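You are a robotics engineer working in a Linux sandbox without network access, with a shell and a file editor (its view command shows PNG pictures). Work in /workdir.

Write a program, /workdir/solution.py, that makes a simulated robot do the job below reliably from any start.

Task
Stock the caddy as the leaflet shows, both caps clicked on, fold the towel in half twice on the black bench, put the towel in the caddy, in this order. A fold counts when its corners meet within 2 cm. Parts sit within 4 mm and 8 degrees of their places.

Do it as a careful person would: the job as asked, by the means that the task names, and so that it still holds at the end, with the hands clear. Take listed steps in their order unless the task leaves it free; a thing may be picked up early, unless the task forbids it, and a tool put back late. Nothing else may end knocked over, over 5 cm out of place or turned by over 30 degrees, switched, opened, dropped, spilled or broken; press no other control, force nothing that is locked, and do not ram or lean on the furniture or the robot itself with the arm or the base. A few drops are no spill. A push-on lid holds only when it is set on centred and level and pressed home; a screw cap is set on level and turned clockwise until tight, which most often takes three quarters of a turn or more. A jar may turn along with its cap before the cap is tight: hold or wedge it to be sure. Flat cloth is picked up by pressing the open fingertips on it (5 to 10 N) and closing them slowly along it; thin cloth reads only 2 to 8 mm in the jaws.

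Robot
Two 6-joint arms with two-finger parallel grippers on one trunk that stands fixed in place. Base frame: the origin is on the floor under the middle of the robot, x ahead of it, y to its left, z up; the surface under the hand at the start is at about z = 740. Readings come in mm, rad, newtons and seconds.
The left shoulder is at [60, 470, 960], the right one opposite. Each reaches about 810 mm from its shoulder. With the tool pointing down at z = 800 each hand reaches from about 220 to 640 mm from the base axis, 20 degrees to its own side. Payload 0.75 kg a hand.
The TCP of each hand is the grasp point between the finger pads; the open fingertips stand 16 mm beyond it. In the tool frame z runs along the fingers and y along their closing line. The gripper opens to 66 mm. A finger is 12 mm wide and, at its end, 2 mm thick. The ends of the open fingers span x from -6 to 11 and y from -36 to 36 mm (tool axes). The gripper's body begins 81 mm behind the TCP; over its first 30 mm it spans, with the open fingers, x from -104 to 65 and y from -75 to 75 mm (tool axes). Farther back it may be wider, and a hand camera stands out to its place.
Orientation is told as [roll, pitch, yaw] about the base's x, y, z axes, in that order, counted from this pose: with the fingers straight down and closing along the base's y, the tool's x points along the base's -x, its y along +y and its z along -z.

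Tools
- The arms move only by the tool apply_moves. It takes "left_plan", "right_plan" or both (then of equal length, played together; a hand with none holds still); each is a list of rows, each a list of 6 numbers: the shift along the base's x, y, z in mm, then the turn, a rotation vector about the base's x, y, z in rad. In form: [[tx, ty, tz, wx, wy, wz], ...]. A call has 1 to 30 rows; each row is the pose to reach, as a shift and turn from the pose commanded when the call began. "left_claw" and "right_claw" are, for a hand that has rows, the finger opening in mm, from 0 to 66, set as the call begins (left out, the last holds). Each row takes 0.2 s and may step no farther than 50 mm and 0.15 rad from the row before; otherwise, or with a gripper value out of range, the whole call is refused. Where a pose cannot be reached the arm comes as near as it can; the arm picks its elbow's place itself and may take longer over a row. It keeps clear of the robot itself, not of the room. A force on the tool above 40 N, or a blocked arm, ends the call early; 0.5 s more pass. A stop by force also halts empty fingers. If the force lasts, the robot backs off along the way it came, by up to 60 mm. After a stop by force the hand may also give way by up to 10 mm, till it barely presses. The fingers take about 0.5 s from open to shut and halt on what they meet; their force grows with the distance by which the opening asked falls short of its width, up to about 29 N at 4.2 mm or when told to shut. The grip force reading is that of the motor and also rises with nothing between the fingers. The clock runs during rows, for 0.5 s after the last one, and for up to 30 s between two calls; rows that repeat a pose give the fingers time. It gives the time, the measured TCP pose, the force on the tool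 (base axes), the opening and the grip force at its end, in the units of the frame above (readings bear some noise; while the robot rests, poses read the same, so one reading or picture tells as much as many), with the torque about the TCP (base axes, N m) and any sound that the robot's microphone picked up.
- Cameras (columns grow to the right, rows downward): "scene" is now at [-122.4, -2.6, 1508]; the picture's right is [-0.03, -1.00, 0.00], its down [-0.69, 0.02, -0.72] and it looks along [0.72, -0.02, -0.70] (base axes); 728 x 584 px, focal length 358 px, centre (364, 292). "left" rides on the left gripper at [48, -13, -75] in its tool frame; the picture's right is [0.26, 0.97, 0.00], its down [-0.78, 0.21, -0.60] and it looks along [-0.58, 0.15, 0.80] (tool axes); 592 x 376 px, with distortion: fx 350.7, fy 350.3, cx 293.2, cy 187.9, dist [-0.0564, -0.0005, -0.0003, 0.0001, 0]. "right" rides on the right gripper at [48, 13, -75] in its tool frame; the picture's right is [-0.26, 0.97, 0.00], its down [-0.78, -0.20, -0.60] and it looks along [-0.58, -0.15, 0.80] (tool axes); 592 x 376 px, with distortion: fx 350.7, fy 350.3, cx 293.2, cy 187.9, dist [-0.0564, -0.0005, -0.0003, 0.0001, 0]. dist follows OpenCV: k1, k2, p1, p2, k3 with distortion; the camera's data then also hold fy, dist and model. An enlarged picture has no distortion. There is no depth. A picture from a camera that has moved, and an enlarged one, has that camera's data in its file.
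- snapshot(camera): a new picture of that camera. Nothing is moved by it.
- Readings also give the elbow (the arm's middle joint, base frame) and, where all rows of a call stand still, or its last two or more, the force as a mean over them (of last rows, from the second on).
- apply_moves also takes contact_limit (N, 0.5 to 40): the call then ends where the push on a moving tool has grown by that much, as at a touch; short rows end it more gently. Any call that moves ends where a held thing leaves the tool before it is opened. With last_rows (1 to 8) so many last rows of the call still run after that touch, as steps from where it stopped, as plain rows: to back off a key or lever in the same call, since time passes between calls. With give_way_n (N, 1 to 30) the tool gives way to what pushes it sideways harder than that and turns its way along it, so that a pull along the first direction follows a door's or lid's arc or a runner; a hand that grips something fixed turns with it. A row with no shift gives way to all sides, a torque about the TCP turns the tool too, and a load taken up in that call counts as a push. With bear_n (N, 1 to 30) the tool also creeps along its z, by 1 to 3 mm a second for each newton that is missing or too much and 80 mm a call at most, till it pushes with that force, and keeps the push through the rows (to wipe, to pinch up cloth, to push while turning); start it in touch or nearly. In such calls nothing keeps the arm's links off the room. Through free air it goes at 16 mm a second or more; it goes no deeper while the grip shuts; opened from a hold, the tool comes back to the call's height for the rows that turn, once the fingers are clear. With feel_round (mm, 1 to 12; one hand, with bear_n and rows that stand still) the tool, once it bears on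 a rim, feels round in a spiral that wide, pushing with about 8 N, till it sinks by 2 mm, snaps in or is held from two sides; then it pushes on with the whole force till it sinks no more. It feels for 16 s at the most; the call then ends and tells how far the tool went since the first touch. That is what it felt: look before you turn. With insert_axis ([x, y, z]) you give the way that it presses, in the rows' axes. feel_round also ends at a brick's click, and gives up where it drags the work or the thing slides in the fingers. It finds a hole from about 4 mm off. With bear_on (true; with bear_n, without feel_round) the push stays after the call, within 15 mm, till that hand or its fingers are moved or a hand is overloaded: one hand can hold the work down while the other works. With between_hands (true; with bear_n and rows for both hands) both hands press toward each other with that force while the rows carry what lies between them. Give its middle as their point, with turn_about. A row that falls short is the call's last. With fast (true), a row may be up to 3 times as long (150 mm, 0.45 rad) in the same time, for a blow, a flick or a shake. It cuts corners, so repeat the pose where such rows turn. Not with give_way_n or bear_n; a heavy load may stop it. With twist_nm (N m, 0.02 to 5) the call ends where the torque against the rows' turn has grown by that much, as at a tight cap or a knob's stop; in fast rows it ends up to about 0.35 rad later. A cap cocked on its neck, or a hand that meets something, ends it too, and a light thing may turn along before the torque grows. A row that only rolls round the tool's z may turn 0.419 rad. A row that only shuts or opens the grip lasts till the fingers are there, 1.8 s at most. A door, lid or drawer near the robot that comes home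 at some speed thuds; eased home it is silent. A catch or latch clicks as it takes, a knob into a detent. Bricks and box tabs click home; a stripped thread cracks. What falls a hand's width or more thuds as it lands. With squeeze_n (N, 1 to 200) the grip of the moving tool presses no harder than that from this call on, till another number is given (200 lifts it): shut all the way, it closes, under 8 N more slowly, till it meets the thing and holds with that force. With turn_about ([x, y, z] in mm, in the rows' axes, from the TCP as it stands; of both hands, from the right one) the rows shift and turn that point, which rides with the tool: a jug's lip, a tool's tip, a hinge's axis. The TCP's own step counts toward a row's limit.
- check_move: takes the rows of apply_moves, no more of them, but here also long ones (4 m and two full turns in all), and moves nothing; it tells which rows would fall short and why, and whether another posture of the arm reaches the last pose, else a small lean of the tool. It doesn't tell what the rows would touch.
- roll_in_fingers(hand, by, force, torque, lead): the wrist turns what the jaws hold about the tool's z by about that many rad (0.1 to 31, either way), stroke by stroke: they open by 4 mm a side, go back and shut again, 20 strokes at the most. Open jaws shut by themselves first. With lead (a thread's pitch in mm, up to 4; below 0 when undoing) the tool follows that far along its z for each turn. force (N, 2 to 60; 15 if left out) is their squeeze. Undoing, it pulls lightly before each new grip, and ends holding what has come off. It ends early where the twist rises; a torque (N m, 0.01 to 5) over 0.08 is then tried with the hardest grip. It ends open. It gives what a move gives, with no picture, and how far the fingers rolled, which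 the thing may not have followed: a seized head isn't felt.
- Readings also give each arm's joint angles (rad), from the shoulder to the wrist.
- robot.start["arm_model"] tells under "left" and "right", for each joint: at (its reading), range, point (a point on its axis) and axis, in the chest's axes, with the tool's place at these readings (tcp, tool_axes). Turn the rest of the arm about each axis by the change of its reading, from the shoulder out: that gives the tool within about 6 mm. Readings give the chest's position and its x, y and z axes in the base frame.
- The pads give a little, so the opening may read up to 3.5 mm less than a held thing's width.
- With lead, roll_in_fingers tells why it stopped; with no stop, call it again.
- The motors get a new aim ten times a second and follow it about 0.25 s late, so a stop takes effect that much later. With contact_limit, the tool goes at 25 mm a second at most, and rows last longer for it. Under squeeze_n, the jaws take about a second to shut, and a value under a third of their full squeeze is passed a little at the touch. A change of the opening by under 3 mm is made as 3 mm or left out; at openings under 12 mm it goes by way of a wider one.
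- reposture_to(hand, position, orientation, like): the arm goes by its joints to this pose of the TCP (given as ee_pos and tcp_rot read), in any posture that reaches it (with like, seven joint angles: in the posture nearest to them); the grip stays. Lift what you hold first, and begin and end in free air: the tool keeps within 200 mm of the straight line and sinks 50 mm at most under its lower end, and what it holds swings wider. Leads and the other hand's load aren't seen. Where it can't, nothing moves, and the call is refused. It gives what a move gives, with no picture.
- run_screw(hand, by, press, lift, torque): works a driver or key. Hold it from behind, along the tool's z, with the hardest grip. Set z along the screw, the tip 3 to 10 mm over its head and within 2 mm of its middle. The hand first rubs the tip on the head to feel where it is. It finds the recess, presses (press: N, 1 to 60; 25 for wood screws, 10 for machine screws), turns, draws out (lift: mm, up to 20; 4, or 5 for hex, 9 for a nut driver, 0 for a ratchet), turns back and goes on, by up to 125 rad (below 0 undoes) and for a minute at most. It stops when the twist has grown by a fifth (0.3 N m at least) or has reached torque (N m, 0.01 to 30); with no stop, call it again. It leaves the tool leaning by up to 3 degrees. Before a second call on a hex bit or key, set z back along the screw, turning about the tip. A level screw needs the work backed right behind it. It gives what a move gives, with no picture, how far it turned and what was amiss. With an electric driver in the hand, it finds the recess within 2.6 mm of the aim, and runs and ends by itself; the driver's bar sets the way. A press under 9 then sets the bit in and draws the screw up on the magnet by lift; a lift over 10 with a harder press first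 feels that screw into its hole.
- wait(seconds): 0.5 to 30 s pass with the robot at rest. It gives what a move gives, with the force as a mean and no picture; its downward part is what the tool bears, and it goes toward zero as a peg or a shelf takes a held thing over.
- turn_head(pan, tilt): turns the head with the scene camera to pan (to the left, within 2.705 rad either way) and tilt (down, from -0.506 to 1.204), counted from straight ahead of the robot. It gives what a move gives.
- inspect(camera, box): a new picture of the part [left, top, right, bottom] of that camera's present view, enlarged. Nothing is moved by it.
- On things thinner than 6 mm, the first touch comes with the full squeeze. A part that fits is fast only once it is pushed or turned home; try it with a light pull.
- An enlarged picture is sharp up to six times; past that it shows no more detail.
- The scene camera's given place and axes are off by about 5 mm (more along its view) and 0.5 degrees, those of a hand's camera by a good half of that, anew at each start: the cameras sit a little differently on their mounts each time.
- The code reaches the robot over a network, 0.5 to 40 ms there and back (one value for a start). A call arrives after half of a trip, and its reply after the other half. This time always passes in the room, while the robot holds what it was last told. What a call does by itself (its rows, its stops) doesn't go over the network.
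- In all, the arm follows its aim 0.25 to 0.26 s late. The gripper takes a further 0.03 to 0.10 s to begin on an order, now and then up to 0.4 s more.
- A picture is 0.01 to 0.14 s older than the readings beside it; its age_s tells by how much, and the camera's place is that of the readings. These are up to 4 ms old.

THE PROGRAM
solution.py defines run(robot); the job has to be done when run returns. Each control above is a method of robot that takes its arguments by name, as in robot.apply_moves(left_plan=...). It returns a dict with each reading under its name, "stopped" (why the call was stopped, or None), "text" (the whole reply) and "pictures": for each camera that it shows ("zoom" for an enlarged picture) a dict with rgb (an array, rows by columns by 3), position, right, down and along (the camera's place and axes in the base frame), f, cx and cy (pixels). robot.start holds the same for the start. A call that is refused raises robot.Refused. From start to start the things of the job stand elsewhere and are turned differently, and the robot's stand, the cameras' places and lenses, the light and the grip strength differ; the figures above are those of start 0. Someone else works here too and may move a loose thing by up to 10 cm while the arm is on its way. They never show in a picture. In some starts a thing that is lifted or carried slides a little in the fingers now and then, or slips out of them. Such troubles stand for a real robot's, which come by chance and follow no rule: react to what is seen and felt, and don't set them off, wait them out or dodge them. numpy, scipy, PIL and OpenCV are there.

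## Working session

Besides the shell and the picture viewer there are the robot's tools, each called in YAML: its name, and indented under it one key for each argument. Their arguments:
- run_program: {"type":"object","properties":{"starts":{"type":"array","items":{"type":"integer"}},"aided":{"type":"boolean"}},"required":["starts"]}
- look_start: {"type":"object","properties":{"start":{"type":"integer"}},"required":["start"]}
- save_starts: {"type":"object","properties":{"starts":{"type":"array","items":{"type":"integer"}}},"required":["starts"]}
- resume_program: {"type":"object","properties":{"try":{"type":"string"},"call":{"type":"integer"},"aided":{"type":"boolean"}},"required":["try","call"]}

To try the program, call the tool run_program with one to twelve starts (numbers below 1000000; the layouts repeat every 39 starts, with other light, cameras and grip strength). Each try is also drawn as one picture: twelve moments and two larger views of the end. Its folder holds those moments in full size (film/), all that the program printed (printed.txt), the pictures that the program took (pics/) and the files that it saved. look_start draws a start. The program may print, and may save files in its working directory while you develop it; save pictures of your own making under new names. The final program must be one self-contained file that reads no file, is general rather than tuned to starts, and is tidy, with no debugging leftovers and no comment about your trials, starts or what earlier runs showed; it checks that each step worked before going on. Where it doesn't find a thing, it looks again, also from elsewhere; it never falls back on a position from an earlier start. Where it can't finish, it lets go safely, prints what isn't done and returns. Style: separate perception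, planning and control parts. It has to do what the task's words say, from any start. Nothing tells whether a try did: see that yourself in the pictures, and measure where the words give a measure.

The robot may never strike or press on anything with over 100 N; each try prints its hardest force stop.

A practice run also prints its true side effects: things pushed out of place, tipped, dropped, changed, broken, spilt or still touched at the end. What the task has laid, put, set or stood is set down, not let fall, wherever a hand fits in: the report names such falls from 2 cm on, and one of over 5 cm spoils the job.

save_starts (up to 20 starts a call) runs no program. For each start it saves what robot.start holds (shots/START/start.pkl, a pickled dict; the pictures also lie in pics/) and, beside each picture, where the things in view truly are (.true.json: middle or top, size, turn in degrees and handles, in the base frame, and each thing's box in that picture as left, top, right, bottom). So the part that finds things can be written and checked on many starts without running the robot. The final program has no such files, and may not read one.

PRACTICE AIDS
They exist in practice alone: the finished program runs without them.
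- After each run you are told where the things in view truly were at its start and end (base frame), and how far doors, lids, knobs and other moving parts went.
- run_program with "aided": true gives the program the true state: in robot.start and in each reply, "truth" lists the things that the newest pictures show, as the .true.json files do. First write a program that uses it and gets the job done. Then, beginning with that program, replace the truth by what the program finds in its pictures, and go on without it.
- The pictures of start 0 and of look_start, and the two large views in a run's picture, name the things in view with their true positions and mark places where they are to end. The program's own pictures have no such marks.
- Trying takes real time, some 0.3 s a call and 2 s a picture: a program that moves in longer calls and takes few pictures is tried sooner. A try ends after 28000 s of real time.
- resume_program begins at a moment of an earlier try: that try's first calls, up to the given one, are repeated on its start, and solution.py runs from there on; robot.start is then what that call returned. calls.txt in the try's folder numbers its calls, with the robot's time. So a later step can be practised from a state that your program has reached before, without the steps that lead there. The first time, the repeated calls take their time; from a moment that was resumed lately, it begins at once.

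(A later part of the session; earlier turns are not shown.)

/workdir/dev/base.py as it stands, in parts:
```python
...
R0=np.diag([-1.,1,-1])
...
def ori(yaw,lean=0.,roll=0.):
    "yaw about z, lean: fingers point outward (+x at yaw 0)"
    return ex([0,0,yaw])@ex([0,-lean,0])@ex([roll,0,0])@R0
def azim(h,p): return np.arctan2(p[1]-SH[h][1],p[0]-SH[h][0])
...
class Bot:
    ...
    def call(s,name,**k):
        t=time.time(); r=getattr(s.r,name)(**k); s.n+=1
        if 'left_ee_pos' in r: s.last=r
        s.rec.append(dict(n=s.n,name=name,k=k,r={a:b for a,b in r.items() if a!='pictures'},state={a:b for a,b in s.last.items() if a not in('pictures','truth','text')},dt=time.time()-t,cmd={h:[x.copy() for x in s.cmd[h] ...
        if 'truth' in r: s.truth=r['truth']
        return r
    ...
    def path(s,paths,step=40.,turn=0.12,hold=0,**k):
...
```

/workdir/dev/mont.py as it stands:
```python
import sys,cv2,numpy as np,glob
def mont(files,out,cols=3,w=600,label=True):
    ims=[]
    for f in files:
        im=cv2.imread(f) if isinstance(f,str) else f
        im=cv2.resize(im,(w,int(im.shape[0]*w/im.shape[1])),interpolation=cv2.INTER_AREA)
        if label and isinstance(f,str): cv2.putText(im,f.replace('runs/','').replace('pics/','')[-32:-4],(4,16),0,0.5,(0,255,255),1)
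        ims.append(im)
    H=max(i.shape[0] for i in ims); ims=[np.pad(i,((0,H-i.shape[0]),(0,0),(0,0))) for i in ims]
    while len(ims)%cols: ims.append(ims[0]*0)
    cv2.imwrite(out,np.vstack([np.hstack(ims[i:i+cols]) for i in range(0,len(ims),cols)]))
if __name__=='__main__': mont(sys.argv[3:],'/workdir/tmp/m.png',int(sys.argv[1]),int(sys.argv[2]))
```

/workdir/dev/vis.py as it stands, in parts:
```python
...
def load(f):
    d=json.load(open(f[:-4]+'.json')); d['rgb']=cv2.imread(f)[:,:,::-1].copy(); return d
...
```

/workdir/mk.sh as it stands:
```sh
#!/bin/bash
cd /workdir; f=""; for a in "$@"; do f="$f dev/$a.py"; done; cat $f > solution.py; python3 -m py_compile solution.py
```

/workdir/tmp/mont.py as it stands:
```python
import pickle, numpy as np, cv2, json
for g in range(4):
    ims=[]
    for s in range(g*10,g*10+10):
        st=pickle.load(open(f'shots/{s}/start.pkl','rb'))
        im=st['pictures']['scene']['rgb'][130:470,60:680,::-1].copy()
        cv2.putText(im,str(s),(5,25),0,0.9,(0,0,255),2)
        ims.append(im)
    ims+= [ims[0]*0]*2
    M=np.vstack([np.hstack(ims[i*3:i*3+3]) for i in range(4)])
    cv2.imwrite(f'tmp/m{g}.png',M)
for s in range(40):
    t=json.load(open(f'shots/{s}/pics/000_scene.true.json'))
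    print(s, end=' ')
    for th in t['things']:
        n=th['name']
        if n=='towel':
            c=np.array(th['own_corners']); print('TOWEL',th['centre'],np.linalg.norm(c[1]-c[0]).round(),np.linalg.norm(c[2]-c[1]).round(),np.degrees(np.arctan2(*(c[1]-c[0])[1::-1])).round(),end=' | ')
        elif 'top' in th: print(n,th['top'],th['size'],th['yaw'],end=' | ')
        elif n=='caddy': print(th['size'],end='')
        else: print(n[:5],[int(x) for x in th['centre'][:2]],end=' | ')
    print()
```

```bash
cd /workdir; cat > dev/e5.py <<'E'
def R2rpy(R): return Rot.from_matrix(R@R0).as_euler('xyz').tolist()
def sync(b,h,p,R):
    b.cmd[h]=[np.array(p,float),R]
    r=b.call('reposture_to',hand=h,position=[float(x) for x in p],orientation=R2rpy(R),like=b.last[h+'_joint angles'])
def run(robot):
    b=Bot(robot); sg={'left':1,'right':-1}; K={h:Kin(robot.start,h) for h in sg}
    for h in sg: sync(b,h,[400,330*sg[h],950],ori(0))
    out=[]
    for p,l in (([350,300,900],0),([600,330,900],.3),([690,250,880],.7)):
        q0={}
        for h in sg:
            P=np.array([p[0],p[1]*sg[h],p[2]],float); q0[h]=K[h].ik(P,ori(azim(h,P),l),np.array(b.last[h+'_joint angles'])[J6])
        for d in [-40,-30,-20,-15,-10,-5,0,5,10,5,0,-5,-10,-15,-20,-25,-30,-35,-40,-35,-30,-25,-20,-15,-10,-5,0,5,10]:
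            qc={h:q0[h]+d/1000*np.array([.6,1,-1,.6,.6,.6]) for h in sg}
            b.path({h:[K[h].fk(qc[h])[:2]] for h in sg})
            out.append([p,d]+[[qc[h],np.array(b.last[h+'_joint angles'])[J6]] for h in sg])
    pickle.dump(out,open('hyst.pkl','wb'))
E
./mk.sh base kin e5
```

```text
(no output)
```

run_program:
  starts: [0,1,2]
  aided: true

```text
start 0: the program ran to its end; ended at 71 s after 89 calls; force stops 0; side effects: none; picture: runs/009_start0/film.png
truly, at the start (base frame, mm): round brush middle [511.0, 266.0, 768.0], turned -21.0 degrees; red tape roll middle [463.0, 371.0, 749.0], turned 154.0 degrees; blue tape roll middle [693.0, 206.0, 749.0], turned 159.0 degrees; waste bag roll middle [708.0, 277.0, 770.0], turned 23.0 degrees; peg cap middle [420.0, 268.0, 748.0], turned 67.0 degrees; peg cap middle [341.0, 217.0, 748.0], turned -77.0 degrees; towel middle [488.0, -34.0, 743.0], its own corners [[324.0, 166.0, 743.0], [346.0, -235.0, 743.0], [643.0, -228.0, 743.0], [621.0, 173.0, 743.0]], 100% lying open; black bench top [614.0, -30.0, 740.0], turned 0.0 degrees; caddy top [460.0, -375.0, 744.0], turned -90.0 degrees; caddy middle [498.0, -375.0, 790.0], turned -90.0 degrees
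truly, at the end (base frame, mm): round brush middle [511.0, 266.0, 768.0], turned -21.0 degrees; red tape roll middle [463.0, 371.0, 749.0], turned 154.0 degrees; blue tape roll middle [693.0, 206.0, 749.0], turned 159.0 degrees; waste bag roll middle [708.0, 277.0, 770.0], turned 23.0 degrees; peg cap middle [420.0, 268.0, 748.0], turned 67.0 degrees; peg cap middle [341.0, 217.0, 748.0], turned -77.0 degrees; towel middle [488.0, -34.0, 743.0], its own corners [[324.0, 166.0, 743.0], [346.0, -235.0, 743.0], [643.0, -228.0, 743.0], [621.0, 173.0, 743.0]], 100% lying open; black bench top [614.0, -30.0, 740.0], turned 0.0 degrees; caddy top [460.0, -375.0, 744.0], turned -90.0 degrees; leaflet middle [838.0, -312.0, 873.0], turned -90.0 degrees; caddy middle [498.0, -375.0, 790.0], turned -90.0 degrees; leaflet middle [1051.0, -415.0, 873.0], turned 90.0 degrees

start 1: the program ran to its end; ended at 71 s after 89 calls; force stops 0; side effects: none; picture: runs/009_start1/film.png
truly, at the start (base frame, mm): round brush middle [244.0, 275.0, 768.0], turned 168.0 degrees; red tape roll middle [540.0, 407.0, 749.0], turned -113.0 degrees; blue tape roll middle [335.0, 242.0, 749.0], turned -109.0 degrees; waste bag roll middle [310.0, 405.0, 770.0], turned 28.0 degrees; peg cap middle [614.0, 235.0, 748.0], turned -56.0 degrees; peg cap middle [620.0, 350.0, 748.0], turned 21.0 degrees; towel middle [419.0, -24.0, 743.0], its own corners [[274.0, 190.0, 743.0], [261.0, -212.0, 743.0], [557.0, -231.0, 743.0], [571.0, 170.0, 743.0]], 100% lying open; black bench top [514.0, -30.0, 740.0], turned 0.0 degrees; caddy top [360.0, -375.0, 744.0], turned -90.0 degrees; caddy middle [398.0, -375.0, 790.0], turned -90.0 degrees
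truly, at the end (base frame, mm): round brush middle [244.0, 275.0, 768.0], turned 168.0 degrees; red tape roll middle [540.0, 407.0, 749.0], turned -113.0 degrees; blue tape roll middle [335.0, 242.0, 749.0], turned -109.0 degrees; waste bag roll middle [310.0, 405.0, 770.0], turned 28.0 degrees; peg cap middle [614.0, 235.0, 748.0], turned -56.0 degrees; peg cap middle [620.0, 350.0, 748.0], turned 21.0 degrees; towel middle [419.0, -24.0, 743.0], its own corners [[274.0, 190.0, 743.0], [261.0, -212.0, 743.0], [557.0, -231.0, 743.0], [571.0, 170.0, 743.0]], 100% lying open; black bench top [514.0, -30.0, 740.0], turned 0.0 degrees; caddy top [360.0, -375.0, 744.0], turned -90.0 degrees; leaflet middle [742.0, -347.0, 873.0], turned -96.0 degrees; caddy middle [398.0, -375.0, 790.0], turned -90.0 degrees; leaflet middle [951.0, -415.0, 873.0], turned 90.0 degrees; mailer tuck flap middle [1030.0, -30.0, 741.0], turned to -0.0 degrees (shut 90.0, open 0.0)
truly, parts that move: mailer tuck flap turns from 90 (shut) to 0 (open) degrees: -0 at the start, -0 to -0 on the way, -0 at the end

start 2: the program ran to its end; ended at 69 s after 89 calls; force stops 0; side effects: none; picture: runs/009_start2/film.png
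truly, at the start (base frame, mm): round brush middle [382.0, 295.0, 768.0], turned -23.0 degrees; red tape roll middle [591.0, 273.0, 749.0], turned -155.0 degrees; blue tape roll middle [672.0, 181.0, 749.0], turned -140.0 degrees; waste bag roll middle [428.0, 358.0, 770.0], turned 84.0 degrees; peg cap middle [426.0, 180.0, 748.0], turned -177.0 degrees; peg cap middle [278.0, 208.0, 748.0], turned 72.0 degrees; towel middle [439.0, -71.0, 743.0], its own corners [[287.0, 138.0, 743.0], [288.0, -265.0, 743.0], [585.0, -274.0, 743.0], [584.0, 129.0, 743.0]], 100% lying open; black bench top [564.0, -80.0, 740.0], turned 0.0 degrees; caddy top [410.0, -425.0, 744.0], turned -90.0 degrees; caddy middle [448.0, -425.0, 790.0], turned -90.0 degrees
truly, at the end (base frame, mm): round brush middle [382.0, 295.0, 768.0], turned -23.0 degrees; red tape roll middle [591.0, 273.0, 749.0], turned -155.0 degrees; blue tape roll middle [672.0, 181.0, 749.0], turned -140.0 degrees; waste bag roll middle [428.0, 358.0, 770.0], turned 84.0 degrees; peg cap middle [426.0, 180.0, 748.0], turned -177.0 degrees; peg cap middle [278.0, 208.0, 748.0], turned 72.0 degrees; towel middle [439.0, -71.0, 743.0], its own corners [[287.0, 138.0, 743.0], [288.0, -265.0, 743.0], [585.0, -274.0, 743.0], [584.0, 129.0, 743.0]], 100% lying open; black bench top [564.0, -80.0, 740.0], turned 0.0 degrees; caddy top [410.0, -425.0, 744.0], turned -90.0 degrees; leaflet middle [753.0, -394.0, 873.0], turned -98.0 degrees; caddy middle [448.0, -425.0, 790.0], turned -90.0 degrees; leaflet middle [1001.0, -465.0, 873.0], turned 90.0 degrees; mailer tuck flap middle [1080.0, -80.0, 741.0], turned to -0.0 degrees (shut 90.0, open 0.0)
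truly, parts that move: mailer tuck flap turns from 90 (shut) to 0 (open) degrees: -0 at the start, -0 to -0 on the way, -0 at the end
```

```bash
cd /workdir; cat > tmp/t.py <<E
import pickle,numpy as np,glob
np.set_printoptions(precision=0,suppress=True,linewidth=200)
for f in sorted(glob.glob('runs/009*/hyst.pkl')):
    o=pickle.load(open(f,'rb'))
    for k in range(3):
        for a in (2,3):
            S=o[k*29:k*29+29]; L=np.array([(s[a][1]-s[a][0])*1000 for s in S]); up=L[[7,8,27,28]].mean(0); dn=L[[17,18]].mean(0)
            print(f[5:15],k,a,'sag',(up+dn)/2,'band',(dn-up)/2*[1,1,-1,1,1,1])
o=pickle.load(open('runs/009_start1/hyst.pkl','rb')); S=o[29:58]
for j in range(6): print(j,np.array([(s[3][1]-S[6][3][0])[j]*1000 for s in S]))
print(' ',np.array([s[1] for s in S])*1.)
E
python3 tmp/t.py
```

```text
009_start0 0 2 sag [ 1. 13. 10. -1. -1.  4.] band [ 5.  9. 10.  3.  4.  5.]
009_start0 0 3 sag [ 2. 16.  8. -2. -1.  1.] band [4. 7. 7. 3. 1. 4.]
009_start0 1 2 sag [ 1. 23.  9. -2.  3.  1.] band [ 5. 15. 10.  3.  3.  2.]
009_start0 1 3 sag [ 1. 23.  9. -1.  1.  0.] band [ 5. 16. 11.  2.  4.  4.]
009_start0 2 2 sag [-2. 24. 13.  4.  0. -6.] band [ 3. 16. 10.  9.  3. -4.]
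009_start0 2 3 sag [-0. 25. 13.  2. -1. -3.] band [ 5. 16.  9.  7.  0. -3.]
009_start1 0 2 sag [ 2. 14.  9. -1. -1.  3.] band [4. 8. 8. 5. 3. 4.]
009_start1 0 3 sag [ 0. 13.  9. -2. -1.  1.] band [6. 9. 8. 2. 1. 4.]
009_start1 1 2 sag [ 0. 25.  6. -2.  5.  1.] band [ 4. 15.  9.  2.  3.  5.]
009_start1 1 3 sag [-0. 22. 10. -1.  1.  0.] band [ 6. 15. 10.  2.  1.  6.]
009_start1 2 2 sag [-0. 25. 14. -1. -1.  1.] band [ 5. 15.  6.  2. -1.  8.]
009_start1 2 3 sag [ 1. 26.  9.  3.  2. -2.] band [ 8. 17. 10.  5.  1. -1.]
009_start2 0 2 sag [ 2. 14.  7. -2.  4.  2.] band [5. 9. 8. 3. 4. 5.]
009_start2 0 3 sag [-1. 13.  7. -1.  2. -2.] band [ 6. 10.  9.  2.  3.  4.]
009_start2 1 2 sag [ 0. 22. 10. -2.  3.  3.] band [ 5. 14.  7.  1.  1.  6.]
009_start2 1 3 sag [-0. 22.  9.  2.  4. -2.] band [ 6. 14.  9.  1.  3.  4.]
009_start2 2 2 sag [-1. 24. 13. -1.  2. -2.] band [ 4. 17. 11.  4.  4. -4.]
009_start2 2 3 sag [-1. 23. 14.  3.  0. -3.] band [ 5. 15.  7.  8.  1. -2.]
0 [-24. -24. -18. -15. -13. -10.  -8.  -3.   1.   1.   1.   1.   1.  -3.  -6.  -8. -13. -17. -17. -17. -18. -17. -17. -15. -13. -10.  -4.  -3.  -1.]
1 [-36. -20. -13.  -3.  -3.   4.   9.  11.  20.  21.  21.  21.  21.  20.  16.  11.   6.   2.  -3.  -3.  -3.  -5.  -5.  -3.  -1.   4.   9.   9.  18.]
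2 [67. 50. 45. 29. 29. 25. 17. 17.  5.  1.  1.  1. 10. 11. 25. 25. 31. 34. 41. 41. 41. 41. 39. 29. 25. 22. 18. 18. 10.]
3 [-23. -16. -14. -10.  -7.  -7.   2.   2.  -0.  -0.  -0.  -0.  -7.  -7.  -7. -17. -17. -17. -26. -26. -19. -19. -10. -12.  -5.  -5.  -5.   2.   2.]
4 [-26. -19. -17.  -7. -12.  -5.  -0.  -0.  13.   9.   6.   6.  -3.  -3. -14. -14. -15. -19. -21. -21. -21. -22. -12.  -8.  -7.  -0.  -0.  -1.   7.]
5 [-34. -30. -20. -15. -13.  -9.  -8.  -2.   1.   1.   1.   1.  -1.  -1.  -4.  -6.  -9. -16. -16. -16. -18. -18. -20. -13. -13.  -8.  -2.  -2.   1.]
  [-40. -30. -20. -15. -10.  -5.   0.   5.  10.   5.   0.  -5. -10. -15. -20. -25. -30. -35. -40. -35. -30. -25. -20. -15. -10.  -5.   0.   5.  10.]
```

```bash
cd /workdir; mkdir -p src; cat > src/a_geom.py <<'E'
"""Stocks the clean-up caddy, folds the towel twice and lays it in the caddy.

Lengths are in mm, angles in rad, places in the robot's base frame.
The file has four parts: geometry, perception, planning and control.
"""
import cv2
import numpy as np
from scipy.spatial.transform import Rotation

# ======================================================================
# Geometry
# ======================================================================

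UP = np.array([0.0, 0.0, 1.0])
TOOL_DOWN = np.diag([-1.0, 1.0, -1.0])
SIDES = {"left": 1.0, "right": -1.0}


class Failure(Exception):
    """A step cannot be done."""


def vec(*values):
    return np.array(values, float)


def norm(v):
    return float(np.linalg.norm(v))


def unit(v):
    return np.asarray(v, float) / max(norm(v), 1e-9)


def turn(w):
    """Rotation matrix of a rotation vector."""
    return cv2.Rodrigues(np.asarray(w, float))[0]


def turn_of(matrix):
    """Rotation vector of a rotation matrix."""
    return Rotation.from_matrix(matrix).as_rotvec()


def turn_between(a, b):
    """The smallest rotation that takes direction a to direction b."""
    axis = np.cross(unit(a), unit(b))
    return turn(unit(axis) * np.arctan2(norm(axis), unit(a) @ unit(b)))


def heading(v):
    return float(np.arctan2(v[1], v[0]))


def along(angle):
    return vec(np.cos(angle), np.sin(angle), 0.0)


def wrap(angle):
    return (angle + np.pi) % (2 * np.pi) - np.pi


def at_height(point, z):
    return vec(point[0], point[1], z)


def tool_axes(yaw, lean=0.0, roll=0.0):
    """Tool orientation: the fingers lean toward the heading yaw and close across it."""
    return turn([0, 0, yaw]) @ turn([0, -lean, 0]) @ turn([roll, 0, 0]) @ TOOL_DOWN


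E
cat > src/k_kin.py <<'E'
class Chain:
    """Kinematics of one arm, and how its soft joints trail their aim."""

    MOVING = [0, 1, 3, 4, 5, 6]

    def __init__(self, start, side):
        model = start["arm_model"][side]
        origin, axes = np.array(start["chest position"]), np.array(start["chest axes"])
        self.home = np.array(model["at"])[self.MOVING]
        self.limits = np.array(model["range"])[self.MOVING]
        self.points = np.array(model["point"])[self.MOVING] @ axes + origin
        self.axes = [unit(a) for a in np.array(model["axis"])[self.MOVING] @ axes]
        self.tcp = np.array(model["tcp"]) @ axes + origin
        self.tool = turn(turn_of((np.array(model["tool_axes"]) @ axes).T))
        self.shoulder = self.points[1]

    def forward(self, joints):
        """TCP, tool axes and Jacobian at these joint angles."""
        rot, shift, points, axes = np.eye(3), np.zeros(3), [], []
        for point, axis, angle in zip(self.points, self.axes, joints - self.home):
            points.append(rot @ point + shift)
            axes.append(rot @ axis)
            step = turn(axis * angle)
            shift = shift + rot @ (point - step @ point)
            rot = rot @ step
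        tcp, axes = rot @ self.tcp + shift, np.array(axes)
        return tcp, rot @ self.tool, np.vstack([np.cross(axes, tcp - np.array(points)).T, axes.T])

    def inverse(self, position, rotation, joints):
        """Joint angles for a pose, found from a nearby posture."""
        joints = np.array(joints, float)
        for _ in range(25):
            tcp, axes, jacobian = self.forward(joints)
            error = np.r_[position - tcp, 200 * turn_of(rotation @ axes.T)]
            if np.abs(error).max() < 0.03:
                break
            jacobian[3:] *= 200
            step = np.linalg.solve(jacobian.T @ jacobian + 25 * np.eye(6), jacobian.T @ error)
            joints = np.clip(joints + step * min(1.0, 0.4 / np.abs(step).max()), *self.limits.T)
        return joints

    def trailing(self, position):
        """Per joint: its sag under gravity, and half the width of its friction band."""
        radius = norm((position - self.shoulder)[:2])
        sag = vec(0, 1.5 + 0.036 * radius, 9.5, 0, 1.5, 0)
        band = vec(4.5, 0.5 + 0.024 * radius, 8.5, 2.5, 2.0, 4.0)
        return sag / 1000, band / 1000


E
cat > src/p_ctl.py <<'E'
# ======================================================================
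# Control
# ======================================================================

class Arm:
    """One arm's state: what it reads, what it was told, and where it truly is."""

    def __init__(self, rig, side):
        self.rig, self.side = rig, side
        self.chain = Chain(rig.readings, side)
        self.aim = None
        self.aim_known = False
        self.skew = np.eye(3)
        self.offset = np.zeros(3)

    def read(self, name):
        return self.rig.readings[f"{self.side}_{name}"]

    @property
    def opening(self):
        return self.read("opening")

    def read_pose(self):
        rotation = Rotation.from_euler("xyz", self.read("tcp_rot")).as_matrix() @ TOOL_DOWN
        return np.array(self.read("ee_pos"), float), rotation

    def pose(self):
        """The true pose: the reading, corrected by what the hand camera last showed."""
        position, rotation = self.read_pose()
        return position + self.offset, self.skew @ rotation

    def joints(self):
        return self.chain.inverse(*self.read_pose(), np.array(self.read("joint angles"))[Chain.MOVING])

    def guess_aim(self, pushing=0.0):
        """Reckon the commanded pose anew, after the robot changed it by itself."""
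        position = self.read_pose()[0]
        joints = self.joints() - self.chain.trailing(position)[0]
        position, rotation, _ = self.chain.forward(joints)
        self.aim, self.aim_known = (position - pushing * UP, rotation), False

    def aims_for(self, poses):
        """Commands that bring the tool through these true poses despite sag and friction."""
        joints = self.joints()
        sag, band = self.chain.trailing(self.read_pose()[0])
        lag = joints - self.chain.inverse(*self.aim, joints)
        drag = np.clip((sag - lag) / band, -1, 1)
        rest = lag - (sag - band * drag)
        aims = []
        for position, rotation in poses:
            target = self.chain.inverse(position - self.offset, self.skew.T @ rotation, joints)
            drag = np.clip(drag + (target - joints) / 0.003, -1, 1)
            if self.aim_known:
                rest = rest * np.exp(-np.abs(target - joints) / 0.05)
            sag, band = self.chain.trailing(position)
            aims.append(self.chain.forward(target - (sag - band * drag) - rest)[:2])
            joints = target
        return aims


class Rig:
    """The robot's controls, in absolute poses."""

    def __init__(self, robot):
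        self.robot, self.readings = robot, robot.start
        self.calls = 0  # dev
        self.arms = {side: Arm(self, side) for side in SIDES}
        self.left, self.right = self.arms["left"], self.arms["right"]
        for arm in self.arms.values():
            arm.guess_aim()

    def call(self, control, **arguments):
        reply = getattr(self.robot, control)(**arguments)
        if "left_ee_pos" in reply:
            self.readings = reply
        dev_call(self, control, arguments, reply)  # dev
        return reply

    def anchor(self, arm):
        """Make the commanded pose known again. The hand must be in free air."""
        if arm.aim_known:
            return
        position, rotation = arm.aim
        angles = Rotation.from_matrix(rotation @ TOOL_DOWN).as_euler("xyz")
        try:
            reply = self.call("reposture_to", hand=arm.side, position=position.tolist(),
                              orientation=angles.tolist(), like=arm.read("joint angles"))
            arm.aim_known = not reply["stopped"]
        except self.robot.Refused:
            pass

    def send(self, aims, **options):
        """Play commanded poses, a list for each arm, in calls of 30 rows at the most."""
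        count = len(next(iter(aims.values())))
        for first in range(0, count, 30):
            plans = {}
            for arm, poses in aims.items():
                plans[f"{arm.side}_plan"] = [
                    np.r_[position - arm.aim[0], turn_of(rotation @ arm.aim[1].T)].tolist()
                    for position, rotation in poses[first:first + 30]]
            reply = self.call("apply_moves", **plans, **options)
            for arm, poses in aims.items():
                arm.aim = poses[min(first + 30, count) - 1]
                if reply["stopped"]:
                    arm.aim, arm.aim_known = arm.read_pose(), False
                elif "bear_n" in options or f"{arm.side} hand out of reach" in reply["text"]:
                    arm.guess_aim(options.get("bear_n", 0.0))
            if reply["stopped"]:
                break
        return reply

    def follow(self, paths, speed=150.0, **options):
        """Move one or both tools through true waypoints, starting and ending gently."""
        routes = {arm: [arm.pose()] + list(path) for arm, path in paths.items()}
        lengths = np.max([[max(norm(b[0] - a[0]), 270 * norm(turn_of(b[1] @ a[1].T)), 1e-3)
                           for a, b in zip(route, route[1:])] for route in routes.values()], axis=0)
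        marks = np.r_[0, np.cumsum(lengths)]
        stations, done = [], 0.0
        while done < marks[-1]:
            done = min(marks[-1], done + min(0.2 * speed, 8 + done, 4 + 0.5 * (marks[-1] - done)))
            stations.append(done)
        aims = {}
        for arm, route in routes.items():
            poses = []
            for station in stations:
                i = min(np.searchsorted(marks, station) - 1, len(lengths) - 1)
                share, (p, r), (q, s) = (station - marks[i]) / lengths[i], route[i], route[i + 1]
                poses.append((p + share * (q - p), turn(share * turn_of(s @ r.T)) @ r))
            aims[arm] = arm.aims_for(poses)
        return self.send(split_long_steps(aims), **options)

    def move(self, arm, position, rotation=None, **options):
        rotation = arm.pose()[1] if rotation is None else rotation
        return self.follow({arm: [(position, rotation)]}, **options)

    def settle(self, targets, within=1.5, tries=4):
        """Nudge the tools till their readings are at the targets; tells the error left."""
        for attempt in range(tries + 1):
            errors = {arm: max(norm(p - arm.pose()[0]), 100 * norm(turn_of(r @ arm.pose()[1].T)))
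                      for arm, (p, r) in targets.items()}
            astray = {arm: [targets[arm]] for arm in targets if errors[arm] > within}
            if not astray or attempt == tries:
                break
            self.follow(astray)
        dev_log("settled", attempt, list(errors.values()))  # dev
        return max(errors.values())

    def stay(self, arms, rows=1, **options):
        return self.send({arm: [arm.aim] * rows for arm in arms}, **options)

    def claw(self, arms, opening, rows=1, **options):
        return self.stay(arms, rows, **{f"{arm.side}_claw": float(opening) for arm in arms}, **options)


def split_long_steps(aims):
    """Put in rows wherever a step between commanded poses is too long for one row."""
    result = {arm: [] for arm in aims}
    last = {arm: arm.aim for arm in aims}
    for row in zip(*aims.values()):
        steps = {arm: (p - last[arm][0], turn_of(r @ last[arm][1].T)) for arm, (p, r) in zip(aims, row)}
        count = 1 + int(max(max(norm(shift) / 48, norm(w) / 0.14) for shift, w in steps.values()))
        for arm, (shift, w) in steps.items():
            p, r = last[arm]
            result[arm] += [(p + shift * k / count, turn(w * k / count) @ r) for k in range(1, count + 1)]
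            last[arm] = result[arm][-1]
    return result


E
cat > src/dev.py <<'E'
import json, pickle, time, os
_LOG = None
TRUTH = []
def dev_log(*a):
    global _LOG
    if _LOG is None: _LOG = open('log.txt', 'w')
    def f(x):
        if isinstance(x, (np.ndarray, float, np.floating)): return np.round(x, 1 if np.abs(x).max(initial=0) > 20 else 2).tolist()
        if isinstance(x, (list, tuple)): return [f(y) for y in x]
        return x
    print(*[f(x) for x in a], file=_LOG, flush=True)
def dev_call(rig, control, arguments, reply):
    rig.calls += 1
    if 'truth' in reply: TRUTH[:] = reply['truth']
    if 'left_ee_pos' in reply:
        extra = [l for l in reply['text'].split('\n') if not l.startswith(('left_', 'right_', 'chest', 'head', 'time', 'left j', 'right j', 'stops so'))]
        opts = {k: v for k, v in arguments.items() if not k.endswith('plan') and k not in ('like', 'position', 'orientation')}
        hs = [h for h in SIDES if h + '_plan' in arguments or arguments.get('hand') == h]
        dev_log(' #', rig.calls, reply['time_s'], control[:5], *[x for h in hs for x in (h[0].upper(), reply[h + '_ee_pos'], 'F', reply[h + '_force'], 'op', reply[h + '_opening'])], opts or '', extra or '')
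    for name, pic in reply.get('pictures', {}).items():
        os.makedirs('p', exist_ok=True)
        cv2.imwrite(f'p/{rig.calls:03d}_{name}.png', pic['rgb'][:, :, ::-1])
        d = {k: np.asarray(v).tolist() for k, v in pic.items() if k != 'rgb'}
        d['readings'] = {k: v for k, v in rig.readings.items() if k.startswith(('left_', 'right_'))}
        d['camera'] = arguments.get('camera'); d['truth'] = reply.get('truth')
        json.dump(d, open(f'p/{rig.calls:03d}_{name}.json', 'w'))
def truth(name, key=None): return [t for t in TRUTH if t['name'] == name and (key is None or key in t)]
def variant(n, tag):
    for i in range(999):
        try: os.makedirs(f'/tmp/var_{tag}/{i}'); return i % n
        except FileExistsError: pass
def dev_zoom(rig, pts):
    c = rig.robot.start['pictures'].get('scene') or rig.call('snapshot', camera='scene')['pictures']['scene']
    d = np.array(pts, float) - c['position']; z = d @ c['along']
    u = np.stack([c['cx'] + c['f'] * (d @ c['right']) / z, c['cy'] + c['f'] * (d @ c['down']) / z], -1)
    rig.call('inspect', camera='scene', box=[int(x) for x in (*np.maximum(u.min(0), 0), *np.minimum(u.max(0), (728, 584)))])
E
cat > mk2.sh <<'E'
#!/bin/bash
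cd /workdir; f=""; for a in "$@"; do f="$f src/$a.py"; done; cat $f > solution.py; python3 -m py_compile solution.py; rm -rf /tmp/var_*; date
E
chmod +x mk2.sh
cat > src/x_fold1.py <<'E'
def corners(rig,tag=''):
    rig.call('snapshot',camera='scene'); t=truth('towel')[0]; C=np.array(t['own_corners']); dev_log('TOWEL',tag,C,t['top_z'],t['lies_open']); return C
def fold1(rig,v):
    A=list(rig.arms.values())
    for a in A: rig.anchor(a)
    rig.follow({a:[(vec(380,SIDES[a.side]*300,930),tool_axes(0))] for a in A},speed=200)
    C=corners(rig); full=[[200,280,740],[200,-280,740],[650,280,860],[650,-280,860]]
    L,R=rig.left,rig.right
    far={R:C[2],L:C[3]}; near={R:C[1],L:C[0]}; sg={L:1,R:-1}
    yaw0,yaw1,op,inx,iny,rise,end=[(.785,.785,26,15,15,110,22),(.785,1.57,26,15,15,110,22),(1.57,1.57,24,15,12,110,22),(0,0,26,2,18,110,22),(1.57,1.57,16,11,12,110,22),(.785,1.57,36,18,18,140,22)][v]
    G={a:at_height(far[a]+[-inx,-sg[a]*iny,0],775) for a in A}; O={a:tool_axes(-sg[a]*yaw0) for a in A}
    rig.follow({a:[(G[a]+20*UP,O[a]),(G[a],O[a])] for a in A},left_claw=op,right_claw=op)
    rig.settle({a:(G[a],O[a]) for a in A})
    rig.follow({a:[(G[a]-13*UP,O[a])] for a in A})
    for a in A:
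        rig.stay([a],4,bear_n=7)
        rig.claw([a],0,5,bear_n=7)
    P={a:a.pose()[0] for a in A}
    rig.follow({a:[(P[a]+[-4,0,30],O[a])] for a in A},speed=60)
    for a in A: rig.anchor(a); rig.call('snapshot',camera=a.side)
    E={a:at_height(near[a]+[0,-sg[a]*iny,0],760+end) for a in A}
    def arc(a,t): return P[a]+(E[a]-P[a])*(1-np.cos(t*np.pi))/2+[0,0,rise*np.sin(t*np.pi)], tool_axes(-sg[a]*(yaw0+(yaw1-yaw0)*t))
    rig.follow({a:[arc(a,t) for t in np.linspace(.2,.6,5)] for a in A},speed=100)
    dev_zoom(rig,full); corners(rig,'mid')
    rig.follow({a:[arc(a,t) for t in np.linspace(.7,1,4)] for a in A},speed=100)
    corners(rig,'end'); rig.call('snapshot',camera='left')
    rig.claw(A,20)
    rig.follow({a:[(a.pose()[0]+[-8,0,40],a.pose()[1]),(vec(330,sg[a]*420,950),tool_axes(0))] for a in A})
    dev_zoom(rig,[[200,260,740],[200,-260,740],[500,260,760],[500,-260,760]]); C=corners(rig,'done'); dev_log('ERR',C[3]-C[0],C[2]-C[1])
def run(robot):
    rig=Rig(robot); v=variant(6,'f'); dev_log('VARIANT',v); fold1(rig,v)
E
./mk2.sh a_geom dev k_kin p_ctl x_fold1
```

```text
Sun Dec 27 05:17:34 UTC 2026
```

run_program:
  starts: [14,53,92,131,170,209]
  aided: true

```text
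start 14: the program ran to its end; ended at 33 s after 26 calls; force stops 0; side effects: none; picture: runs/010_start14/film.png
truly, at the start (base frame, mm): round brush middle [488.0, 400.0, 768.0], turned -170.0 degrees; red tape roll middle [432.0, 273.0, 749.0], turned -108.0 degrees; blue tape roll middle [345.0, 325.0, 749.0], turned -36.0 degrees; waste bag roll middle [616.0, 442.0, 770.0], turned 18.0 degrees; peg cap middle [678.0, 197.0, 748.0], turned 102.0 degrees; peg cap middle [422.0, 397.0, 748.0], turned -113.0 degrees; towel middle [401.0, -3.0, 743.0], its own corners [[248.0, 205.0, 743.0], [251.0, -197.0, 743.0], [548.0, -205.0, 743.0], [545.0, 197.0, 743.0]], 100% lying open; black bench top [564.0, -30.0, 740.0], turned 0.0 degrees; caddy top [410.0, -375.0, 744.0], turned -90.0 degrees; caddy middle [448.0, -375.0, 790.0], turned -90.0 degrees
truly, at the end (base frame, mm): round brush middle [488.0, 400.0, 768.0], turned -170.0 degrees; red tape roll middle [432.0, 273.0, 749.0], turned -108.0 degrees; blue tape roll middle [345.0, 325.0, 749.0], turned -36.0 degrees; waste bag roll middle [616.0, 442.0, 770.0], turned 18.0 degrees; peg cap middle [678.0, 197.0, 748.0], turned 102.0 degrees; peg cap middle [422.0, 397.0, 748.0], turned -113.0 degrees; towel middle [402.0, -3.0, 743.0], its own corners [[249.0, 206.0, 743.0], [251.0, -197.0, 743.0], [547.0, -204.0, 743.0], [543.0, 196.0, 743.0]], 100% lying open; black bench top [564.0, -30.0, 740.0], turned 0.0 degrees; caddy top [410.0, -375.0, 744.0], turned -90.0 degrees; caddy middle [448.0, -375.0, 790.0], turned -90.0 degrees; leaflet middle [766.0, -401.0, 873.0], turned -83.0 degrees

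start 53: the program ran to its end; ended at 38 s after 27 calls; force stops 0; side effects: none; picture: runs/010_start53/film.png
truly, at the start (base frame, mm): round brush middle [488.0, 400.0, 768.0], turned -170.0 degrees; red tape roll middle [432.0, 273.0, 749.0], turned -108.0 degrees; blue tape roll middle [345.0, 325.0, 749.0], turned -36.0 degrees; waste bag roll middle [616.0, 442.0, 770.0], turned 18.0 degrees; peg cap middle [678.0, 197.0, 748.0], turned 102.0 degrees; peg cap middle [422.0, 397.0, 748.0], turned -113.0 degrees; towel middle [401.0, -3.0, 743.0], its own corners [[248.0, 205.0, 743.0], [251.0, -197.0, 743.0], [548.0, -205.0, 743.0], [545.0, 197.0, 743.0]], 100% lying open; black bench top [564.0, -30.0, 740.0], turned 0.0 degrees; caddy top [410.0, -375.0, 744.0], turned -90.0 degrees; caddy middle [448.0, -375.0, 790.0], turned -90.0 degrees
truly, at the end (base frame, mm): round brush middle [488.0, 400.0, 768.0], turned -170.0 degrees; red tape roll middle [432.0, 273.0, 749.0], turned -108.0 degrees; blue tape roll middle [345.0, 325.0, 749.0], turned -36.0 degrees; waste bag roll middle [616.0, 442.0, 770.0], turned 18.0 degrees; peg cap middle [678.0, 197.0, 748.0], turned 102.0 degrees; peg cap middle [422.0, 397.0, 748.0], turned -113.0 degrees; towel middle [406.0, 13.0, 743.0], its own corners [[241.0, 208.0, 743.0], [273.0, -194.0, 743.0], [566.0, -167.0, 743.0], [528.0, 219.0, 743.0]], 100% lying open; black bench top [564.0, -30.0, 740.0], turned 0.0 degrees; caddy top [410.0, -375.0, 744.0], turned -90.0 degrees; caddy middle [448.0, -375.0, 790.0], turned -90.0 degrees; leaflet middle [766.0, -401.0, 873.0], turned -83.0 degrees

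start 92: the program ran to its end; ended at 39 s after 26 calls; force stops 0; side effects: none; picture: runs/010_start92/film.png
truly, at the start (base frame, mm): round brush middle [488.0, 400.0, 768.0], turned -170.0 degrees; red tape roll middle [432.0, 273.0, 749.0], turned -108.0 degrees; blue tape roll middle [345.0, 325.0, 749.0], turned -36.0 degrees; waste bag roll middle [616.0, 442.0, 770.0], turned 18.0 degrees; peg cap middle [678.0, 197.0, 748.0], turned 102.0 degrees; peg cap middle [422.0, 397.0, 748.0], turned -113.0 degrees; towel middle [401.0, -3.0, 743.0], its own corners [[248.0, 205.0, 743.0], [251.0, -197.0, 743.0], [548.0, -205.0, 743.0], [545.0, 197.0, 743.0]], 100% lying open; black bench top [564.0, -30.0, 740.0], turned 0.0 degrees; caddy top [410.0, -375.0, 744.0], turned -90.0 degrees; caddy middle [448.0, -375.0, 790.0], turned -90.0 degrees
truly, at the end (base frame, mm): round brush middle [488.0, 400.0, 768.0], turned -170.0 degrees; red tape roll middle [432.0, 273.0, 749.0], turned -108.0 degrees; blue tape roll middle [345.0, 325.0, 749.0], turned -36.0 degrees; waste bag roll middle [616.0, 442.0, 770.0], turned 18.0 degrees; peg cap middle [678.0, 197.0, 748.0], turned 102.0 degrees; peg cap middle [422.0, 397.0, 748.0], turned -113.0 degrees; towel middle [406.0, -2.0, 743.0], its own corners [[258.0, 207.0, 743.0], [258.0, -196.0, 743.0], [551.0, -203.0, 743.0], [547.0, 195.0, 743.0]], 100% lying open; black bench top [564.0, -30.0, 740.0], turned 0.0 degrees; caddy top [410.0, -375.0, 744.0], turned -90.0 degrees; caddy middle [448.0, -375.0, 790.0], turned -90.0 degrees; leaflet middle [766.0, -401.0, 873.0], turned -83.0 degrees

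start 131: the program ran to its end; ended at 40 s after 29 calls; force stops 0; side effects: none; picture: runs/010_start131/film.png
truly, at the start (base frame, mm): round brush middle [488.0, 400.0, 768.0], turned -170.0 degrees; red tape roll middle [432.0, 273.0, 749.0], turned -108.0 degrees; blue tape roll middle [345.0, 325.0, 749.0], turned -36.0 degrees; waste bag roll middle [616.0, 442.0, 770.0], turned 18.0 degrees; peg cap middle [678.0, 197.0, 748.0], turned 102.0 degrees; peg cap middle [422.0, 397.0, 748.0], turned -113.0 degrees; towel middle [401.0, -3.0, 743.0], its own corners [[248.0, 205.0, 743.0], [251.0, -197.0, 743.0], [548.0, -205.0, 743.0], [545.0, 197.0, 743.0]], 100% lying open; black bench top [564.0, -30.0, 740.0], turned 0.0 degrees; caddy top [410.0, -375.0, 744.0], turned -90.0 degrees; caddy middle [448.0, -375.0, 790.0], turned -90.0 degrees
truly, at the end (base frame, mm): round brush middle [488.0, 400.0, 768.0], turned -170.0 degrees; red tape roll middle [432.0, 273.0, 749.0], turned -108.0 degrees; blue tape roll middle [345.0, 325.0, 749.0], turned -36.0 degrees; waste bag roll middle [616.0, 442.0, 770.0], turned 18.0 degrees; peg cap middle [678.0, 197.0, 748.0], turned 102.0 degrees; peg cap middle [422.0, 397.0, 748.0], turned -113.0 degrees; towel middle [409.0, -2.0, 743.0], its own corners [[257.0, 207.0, 743.0], [260.0, -196.0, 743.0], [552.0, -198.0, 743.0], [547.0, 193.0, 743.0]], 100% lying open; black bench top [564.0, -30.0, 740.0], turned 0.0 degrees; caddy top [410.0, -375.0, 744.0], turned -90.0 degrees; caddy middle [448.0, -375.0, 790.0], turned -90.0 degrees; leaflet middle [766.0, -401.0, 873.0], turned -83.0 degrees

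start 170: the program ran to its end; ended at 41 s after 29 calls; force stops 0; side effects: none; picture: runs/010_start170/film.png
truly, at the start (base frame, mm): round brush middle [488.0, 400.0, 768.0], turned -170.0 degrees; red tape roll middle [432.0, 273.0, 749.0], turned -108.0 degrees; blue tape roll middle [345.0, 325.0, 749.0], turned -36.0 degrees; waste bag roll middle [616.0, 442.0, 770.0], turned 18.0 degrees; peg cap middle [678.0, 197.0, 748.0], turned 102.0 degrees; peg cap middle [422.0, 397.0, 748.0], turned -113.0 degrees; towel middle [401.0, -3.0, 743.0], its own corners [[248.0, 205.0, 743.0], [251.0, -197.0, 743.0], [548.0, -205.0, 743.0], [545.0, 197.0, 743.0]], 100% lying open; black bench top [564.0, -30.0, 740.0], turned 0.0 degrees; caddy top [410.0, -375.0, 744.0], turned -90.0 degrees
truly, at the end (base frame, mm): round brush middle [488.0, 400.0, 768.0], turned -170.0 degrees; red tape roll middle [432.0, 273.0, 749.0], turned -108.0 degrees; blue tape roll middle [345.0, 325.0, 749.0], turned -36.0 degrees; waste bag roll middle [616.0, 442.0, 770.0], turned 18.0 degrees; peg cap middle [678.0, 197.0, 748.0], turned 102.0 degrees; peg cap middle [422.0, 397.0, 748.0], turned -113.0 degrees; towel middle [342.0, 68.0, 744.0], its own corners [[216.0, 200.0, 659.0], [319.0, -162.0, 743.0], [550.0, 2.0, 743.0], [257.0, 226.0, 755.0]], 68% lying open; black bench top [564.0, -30.0, 740.0], turned 0.0 degrees; caddy top [410.0, -375.0, 744.0], turned -90.0 degrees; caddy middle [448.0, -375.0, 790.0], turned -90.0 degrees; leaflet middle [766.0, -401.0, 873.0], turned -83.0 degrees

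start 209: the program ran to its end; ended at 39 s after 26 calls; force stops 0; side effects: none; picture: runs/010_start209/film.png
truly, at the start (base frame, mm): round brush middle [488.0, 400.0, 768.0], turned -170.0 degrees; red tape roll middle [432.0, 273.0, 749.0], turned -108.0 degrees; blue tape roll middle [345.0, 325.0, 749.0], turned -36.0 degrees; waste bag roll middle [616.0, 442.0, 770.0], turned 18.0 degrees; peg cap middle [678.0, 197.0, 748.0], turned 102.0 degrees; peg cap middle [422.0, 397.0, 748.0], turned -113.0 degrees; towel middle [401.0, -3.0, 743.0], its own corners [[248.0, 205.0, 743.0], [251.0, -197.0, 743.0], [548.0, -205.0, 743.0], [545.0, 197.0, 743.0]], 100% lying open; black bench top [564.0, -30.0, 740.0], turned 0.0 degrees; caddy top [410.0, -375.0, 744.0], turned -90.0 degrees; caddy middle [448.0, -375.0, 790.0], turned -90.0 degrees
truly, at the end (base frame, mm): round brush middle [488.0, 400.0, 768.0], turned -170.0 degrees; red tape roll middle [432.0, 273.0, 749.0], turned -108.0 degrees; blue tape roll middle [345.0, 325.0, 749.0], turned -36.0 degrees; waste bag roll middle [616.0, 442.0, 770.0], turned 18.0 degrees; peg cap middle [678.0, 197.0, 748.0], turned 102.0 degrees; peg cap middle [422.0, 397.0, 748.0], turned -113.0 degrees; towel middle [407.0, -2.0, 743.0], its own corners [[256.0, 205.0, 743.0], [263.0, -197.0, 743.0], [556.0, -199.0, 743.0], [547.0, 197.0, 743.0]], 100% lying open; black bench top [564.0, -30.0, 740.0], turned 0.0 degrees; caddy top [410.0, -375.0, 744.0], turned -90.0 degrees; caddy middle [448.0, -375.0, 790.0], turned -90.0 degrees; leaflet middle [766.0, -401.0, 873.0], turned -83.0 degrees
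```

```bash
cd /workdir; for d in runs/010*; do echo $d; grep -E "VARI|ERR|settled|TOWEL end|reach" $d/log.txt | cut -c1-200; done; cat runs/010_start14/log.txt | cut -c1-220;  python3 dev/mont.py 6 320 $(for k in 1 2 3 4; do for d in runs/010*; do ls $d/p/*{left,zoom}.png | sort | sed -n ${k}p; done; done)
```

```text
runs/010_start131
VARIANT 0
settled 4 [0.57, 4.71]
TOWEL end [[257.0, 207.0, 743.0], [260.0, -196.0, 743.0], [552.0, -198.0, 743.0], [547.0, 193.0, 743.0]] 747.0 1.0
ERR [290.0, -14.0, 0.0] [292.0, -2.0, 0.0]
runs/010_start14
VARIANT 3
settled 1 [1.0, 1.24]
TOWEL end [[249.0, 206.0, 743.0], [251.0, -197.0, 743.0], [547.0, -204.0, 743.0], [543.0, 196.0, 743.0]] 746.0 1.0
ERR [294.0, -10.0, 0.0] [296.0, -7.0, 0.0]
runs/010_start170
VARIANT 5
settled 4 [1.04, 1.49]
TOWEL end [[212.0, 202.0, 662.0], [319.0, -162.0, 743.0], [550.0, 2.0, 743.0], [255.0, 183.0, 762.0]] 775.0 0.68
ERR [41.0, 26.0, 96.0] [231.0, 164.0, 0.0]
runs/010_start209
VARIANT 4
settled 1 [1.12, 0.37]
TOWEL end [[256.0, 205.0, 743.0], [263.0, -197.0, 743.0], [556.0, -199.0, 743.0], [547.0, 197.0, 743.0]] 747.0 1.0
ERR [291.0, -8.0, 0.0] [293.0, -2.0, 0.0]
runs/010_start53
VARIANT 1
settled 2 [0.82, 1.18]
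TOWEL end [[241.0, 208.0, 743.0], [273.0, -194.0, 743.0], [566.0, -167.0, 743.0], [528.0, 219.0, 743.0]] 748.0 1.0
ERR [287.0, 11.0, 0.0] [293.0, 27.0, 0.0]
runs/010_start92
VARIANT 2
settled 1 [1.23, 1.2]
TOWEL end [[258.0, 207.0, 743.0], [258.0, -196.0, 743.0], [551.0, -203.0, 743.0], [547.0, 195.0, 743.0]] 747.0 1.0
ERR [289.0, -12.0, 0.0] [293.0, -7.0, 0.0]
VARIANT 3
 # 1 0.8 repos L [320.8, 150.0, 1030.7] F [0.9, 0.0, -0.1] op 65.9 {'hand': 'left'} 
 # 2 1.5 repos R [335.7, -109.1, 987.0] F [1.9, 2.8, 0.4] op 65.9 {'hand': 'right'} 
 # 3 3.9 apply L [380.0, 299.4, 929.5] F [0.6, -1.4, 3.0] op 65.9 R [379.3, -298.5, 929.4] F [6.4, 4.7, 0.4] op 65.9  
TOWEL  [[248.0, 205.0, 743.0], [251.0, -197.0, 743.0], [548.0, -205.0, 743.0], [545.0, 197.0, 743.0]] 746.0 1.0
 # 5 6.8 apply L [541.2, 181.5, 771.3] F [-11.8, 7.3, 2.7] op 25.9 R [544.4, -188.3, 771.6] F [-9.8, -5.7, 3.4] op 25.9 {'left_claw': 26, 'right_claw': 26} 
 # 6 7.6 apply L [544.0, 179.0, 775.1] F [-5.2, 3.8, -1.3] op 25.9 R [546.0, -186.7, 773.8] F [-12.8, -7.3, 1.7] op 25.9  
settled 1 [1.0, 1.24]
 # 7 8.5 apply L [542.7, 179.1, 761.2] F [1.7, -0.7, 3.1] op 25.9 R [545.5, -188.0, 761.2] F [1.1, 0.7, 3.0] op 25.9  
 # 8 9.8 apply L [544.2, 178.2, 759.3] F [-4.3, 4.2, 11.1] op 25.9 {'bear_n': 7} 
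 # 9 16.2 apply L [543.9, 176.9, 759.3] F [-7.6, 5.0, 9.1] op 0.0 {'left_claw': 0.0, 'bear_n': 7} 
 # 10 17.5 apply R [545.7, -187.3, 759.3] F [-4.5, -2.7, 10.0] op 25.9 {'bear_n': 7} 
 # 11 19.3 apply R [545.6, -186.8, 759.2] F [-8.7, -5.0, 8.7] op 0.0 {'right_claw': 0.0, 'bear_n': 7} 
 # 12 21.0 apply L [534.1, 178.0, 778.7] F [2.9, -1.8, 0.7] op 0.0 R [537.8, -187.0, 778.1] F [6.8, 3.6, -0.5] op 0.0  ['stopped in row 4 (left hand): the held thing left the tool; the commanded pose is now the measured 
 # 13 21.7 repos L [532.8, 179.3, 773.0] F [0.6, -0.2, 4.5] op 0.0 {'hand': 'left'} 
 # 15 22.5 repos R [535.7, -188.5, 772.4] F [1.0, 1.7, 2.7] op 0.0 {'hand': 'right'} 
 # 17 25.9 apply L [350.7, 183.7, 878.0] F [7.5, -6.0, -1.4] op 0.0 R [352.8, -181.2, 879.0] F [7.7, 5.7, -1.8] op 0.0  
TOWEL mid [[249.0, 206.0, 743.0], [251.0, -197.0, 743.0], [547.0, -204.0, 743.0], [543.0, 196.0, 743.0]] 746.0 1.0
 # 20 28.5 apply L [248.0, 186.1, 781.5] F [1.0, -1.0, 3.8] op 0.0 R [251.3, -178.3, 781.9] F [1.1, 1.4, 3.0] op 0.0  
TOWEL end [[249.0, 206.0, 743.0], [251.0, -197.0, 743.0], [547.0, -204.0, 743.0], [543.0, 196.0, 743.0]] 746.0 1.0
 # 23 29.5 apply L [247.7, 186.1, 781.4] F [2.1, -0.2, 3.9] op 20.0 R [250.5, -178.2, 781.8] F [0.3, 0.2, 2.6] op 20.0 {'left_claw': 20.0, 'right_claw': 20.0} 
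 # 24 32.9 apply L [329.3, 418.6, 951.5] F [-1.4, -1.2, -4.0] op 20.0 R [330.2, -420.1, 950.4] F [-0.6, 1.6, -4.7] op 20.0  
TOWEL done [[249.0, 206.0, 743.0], [251.0, -197.0, 743.0], [547.0, -204.0, 743.0], [543.0, 196.0, 743.0]] 746.0 1.0
ERR [294.0, -10.0, 0.0] [296.0, -7.0, 0.0]
```

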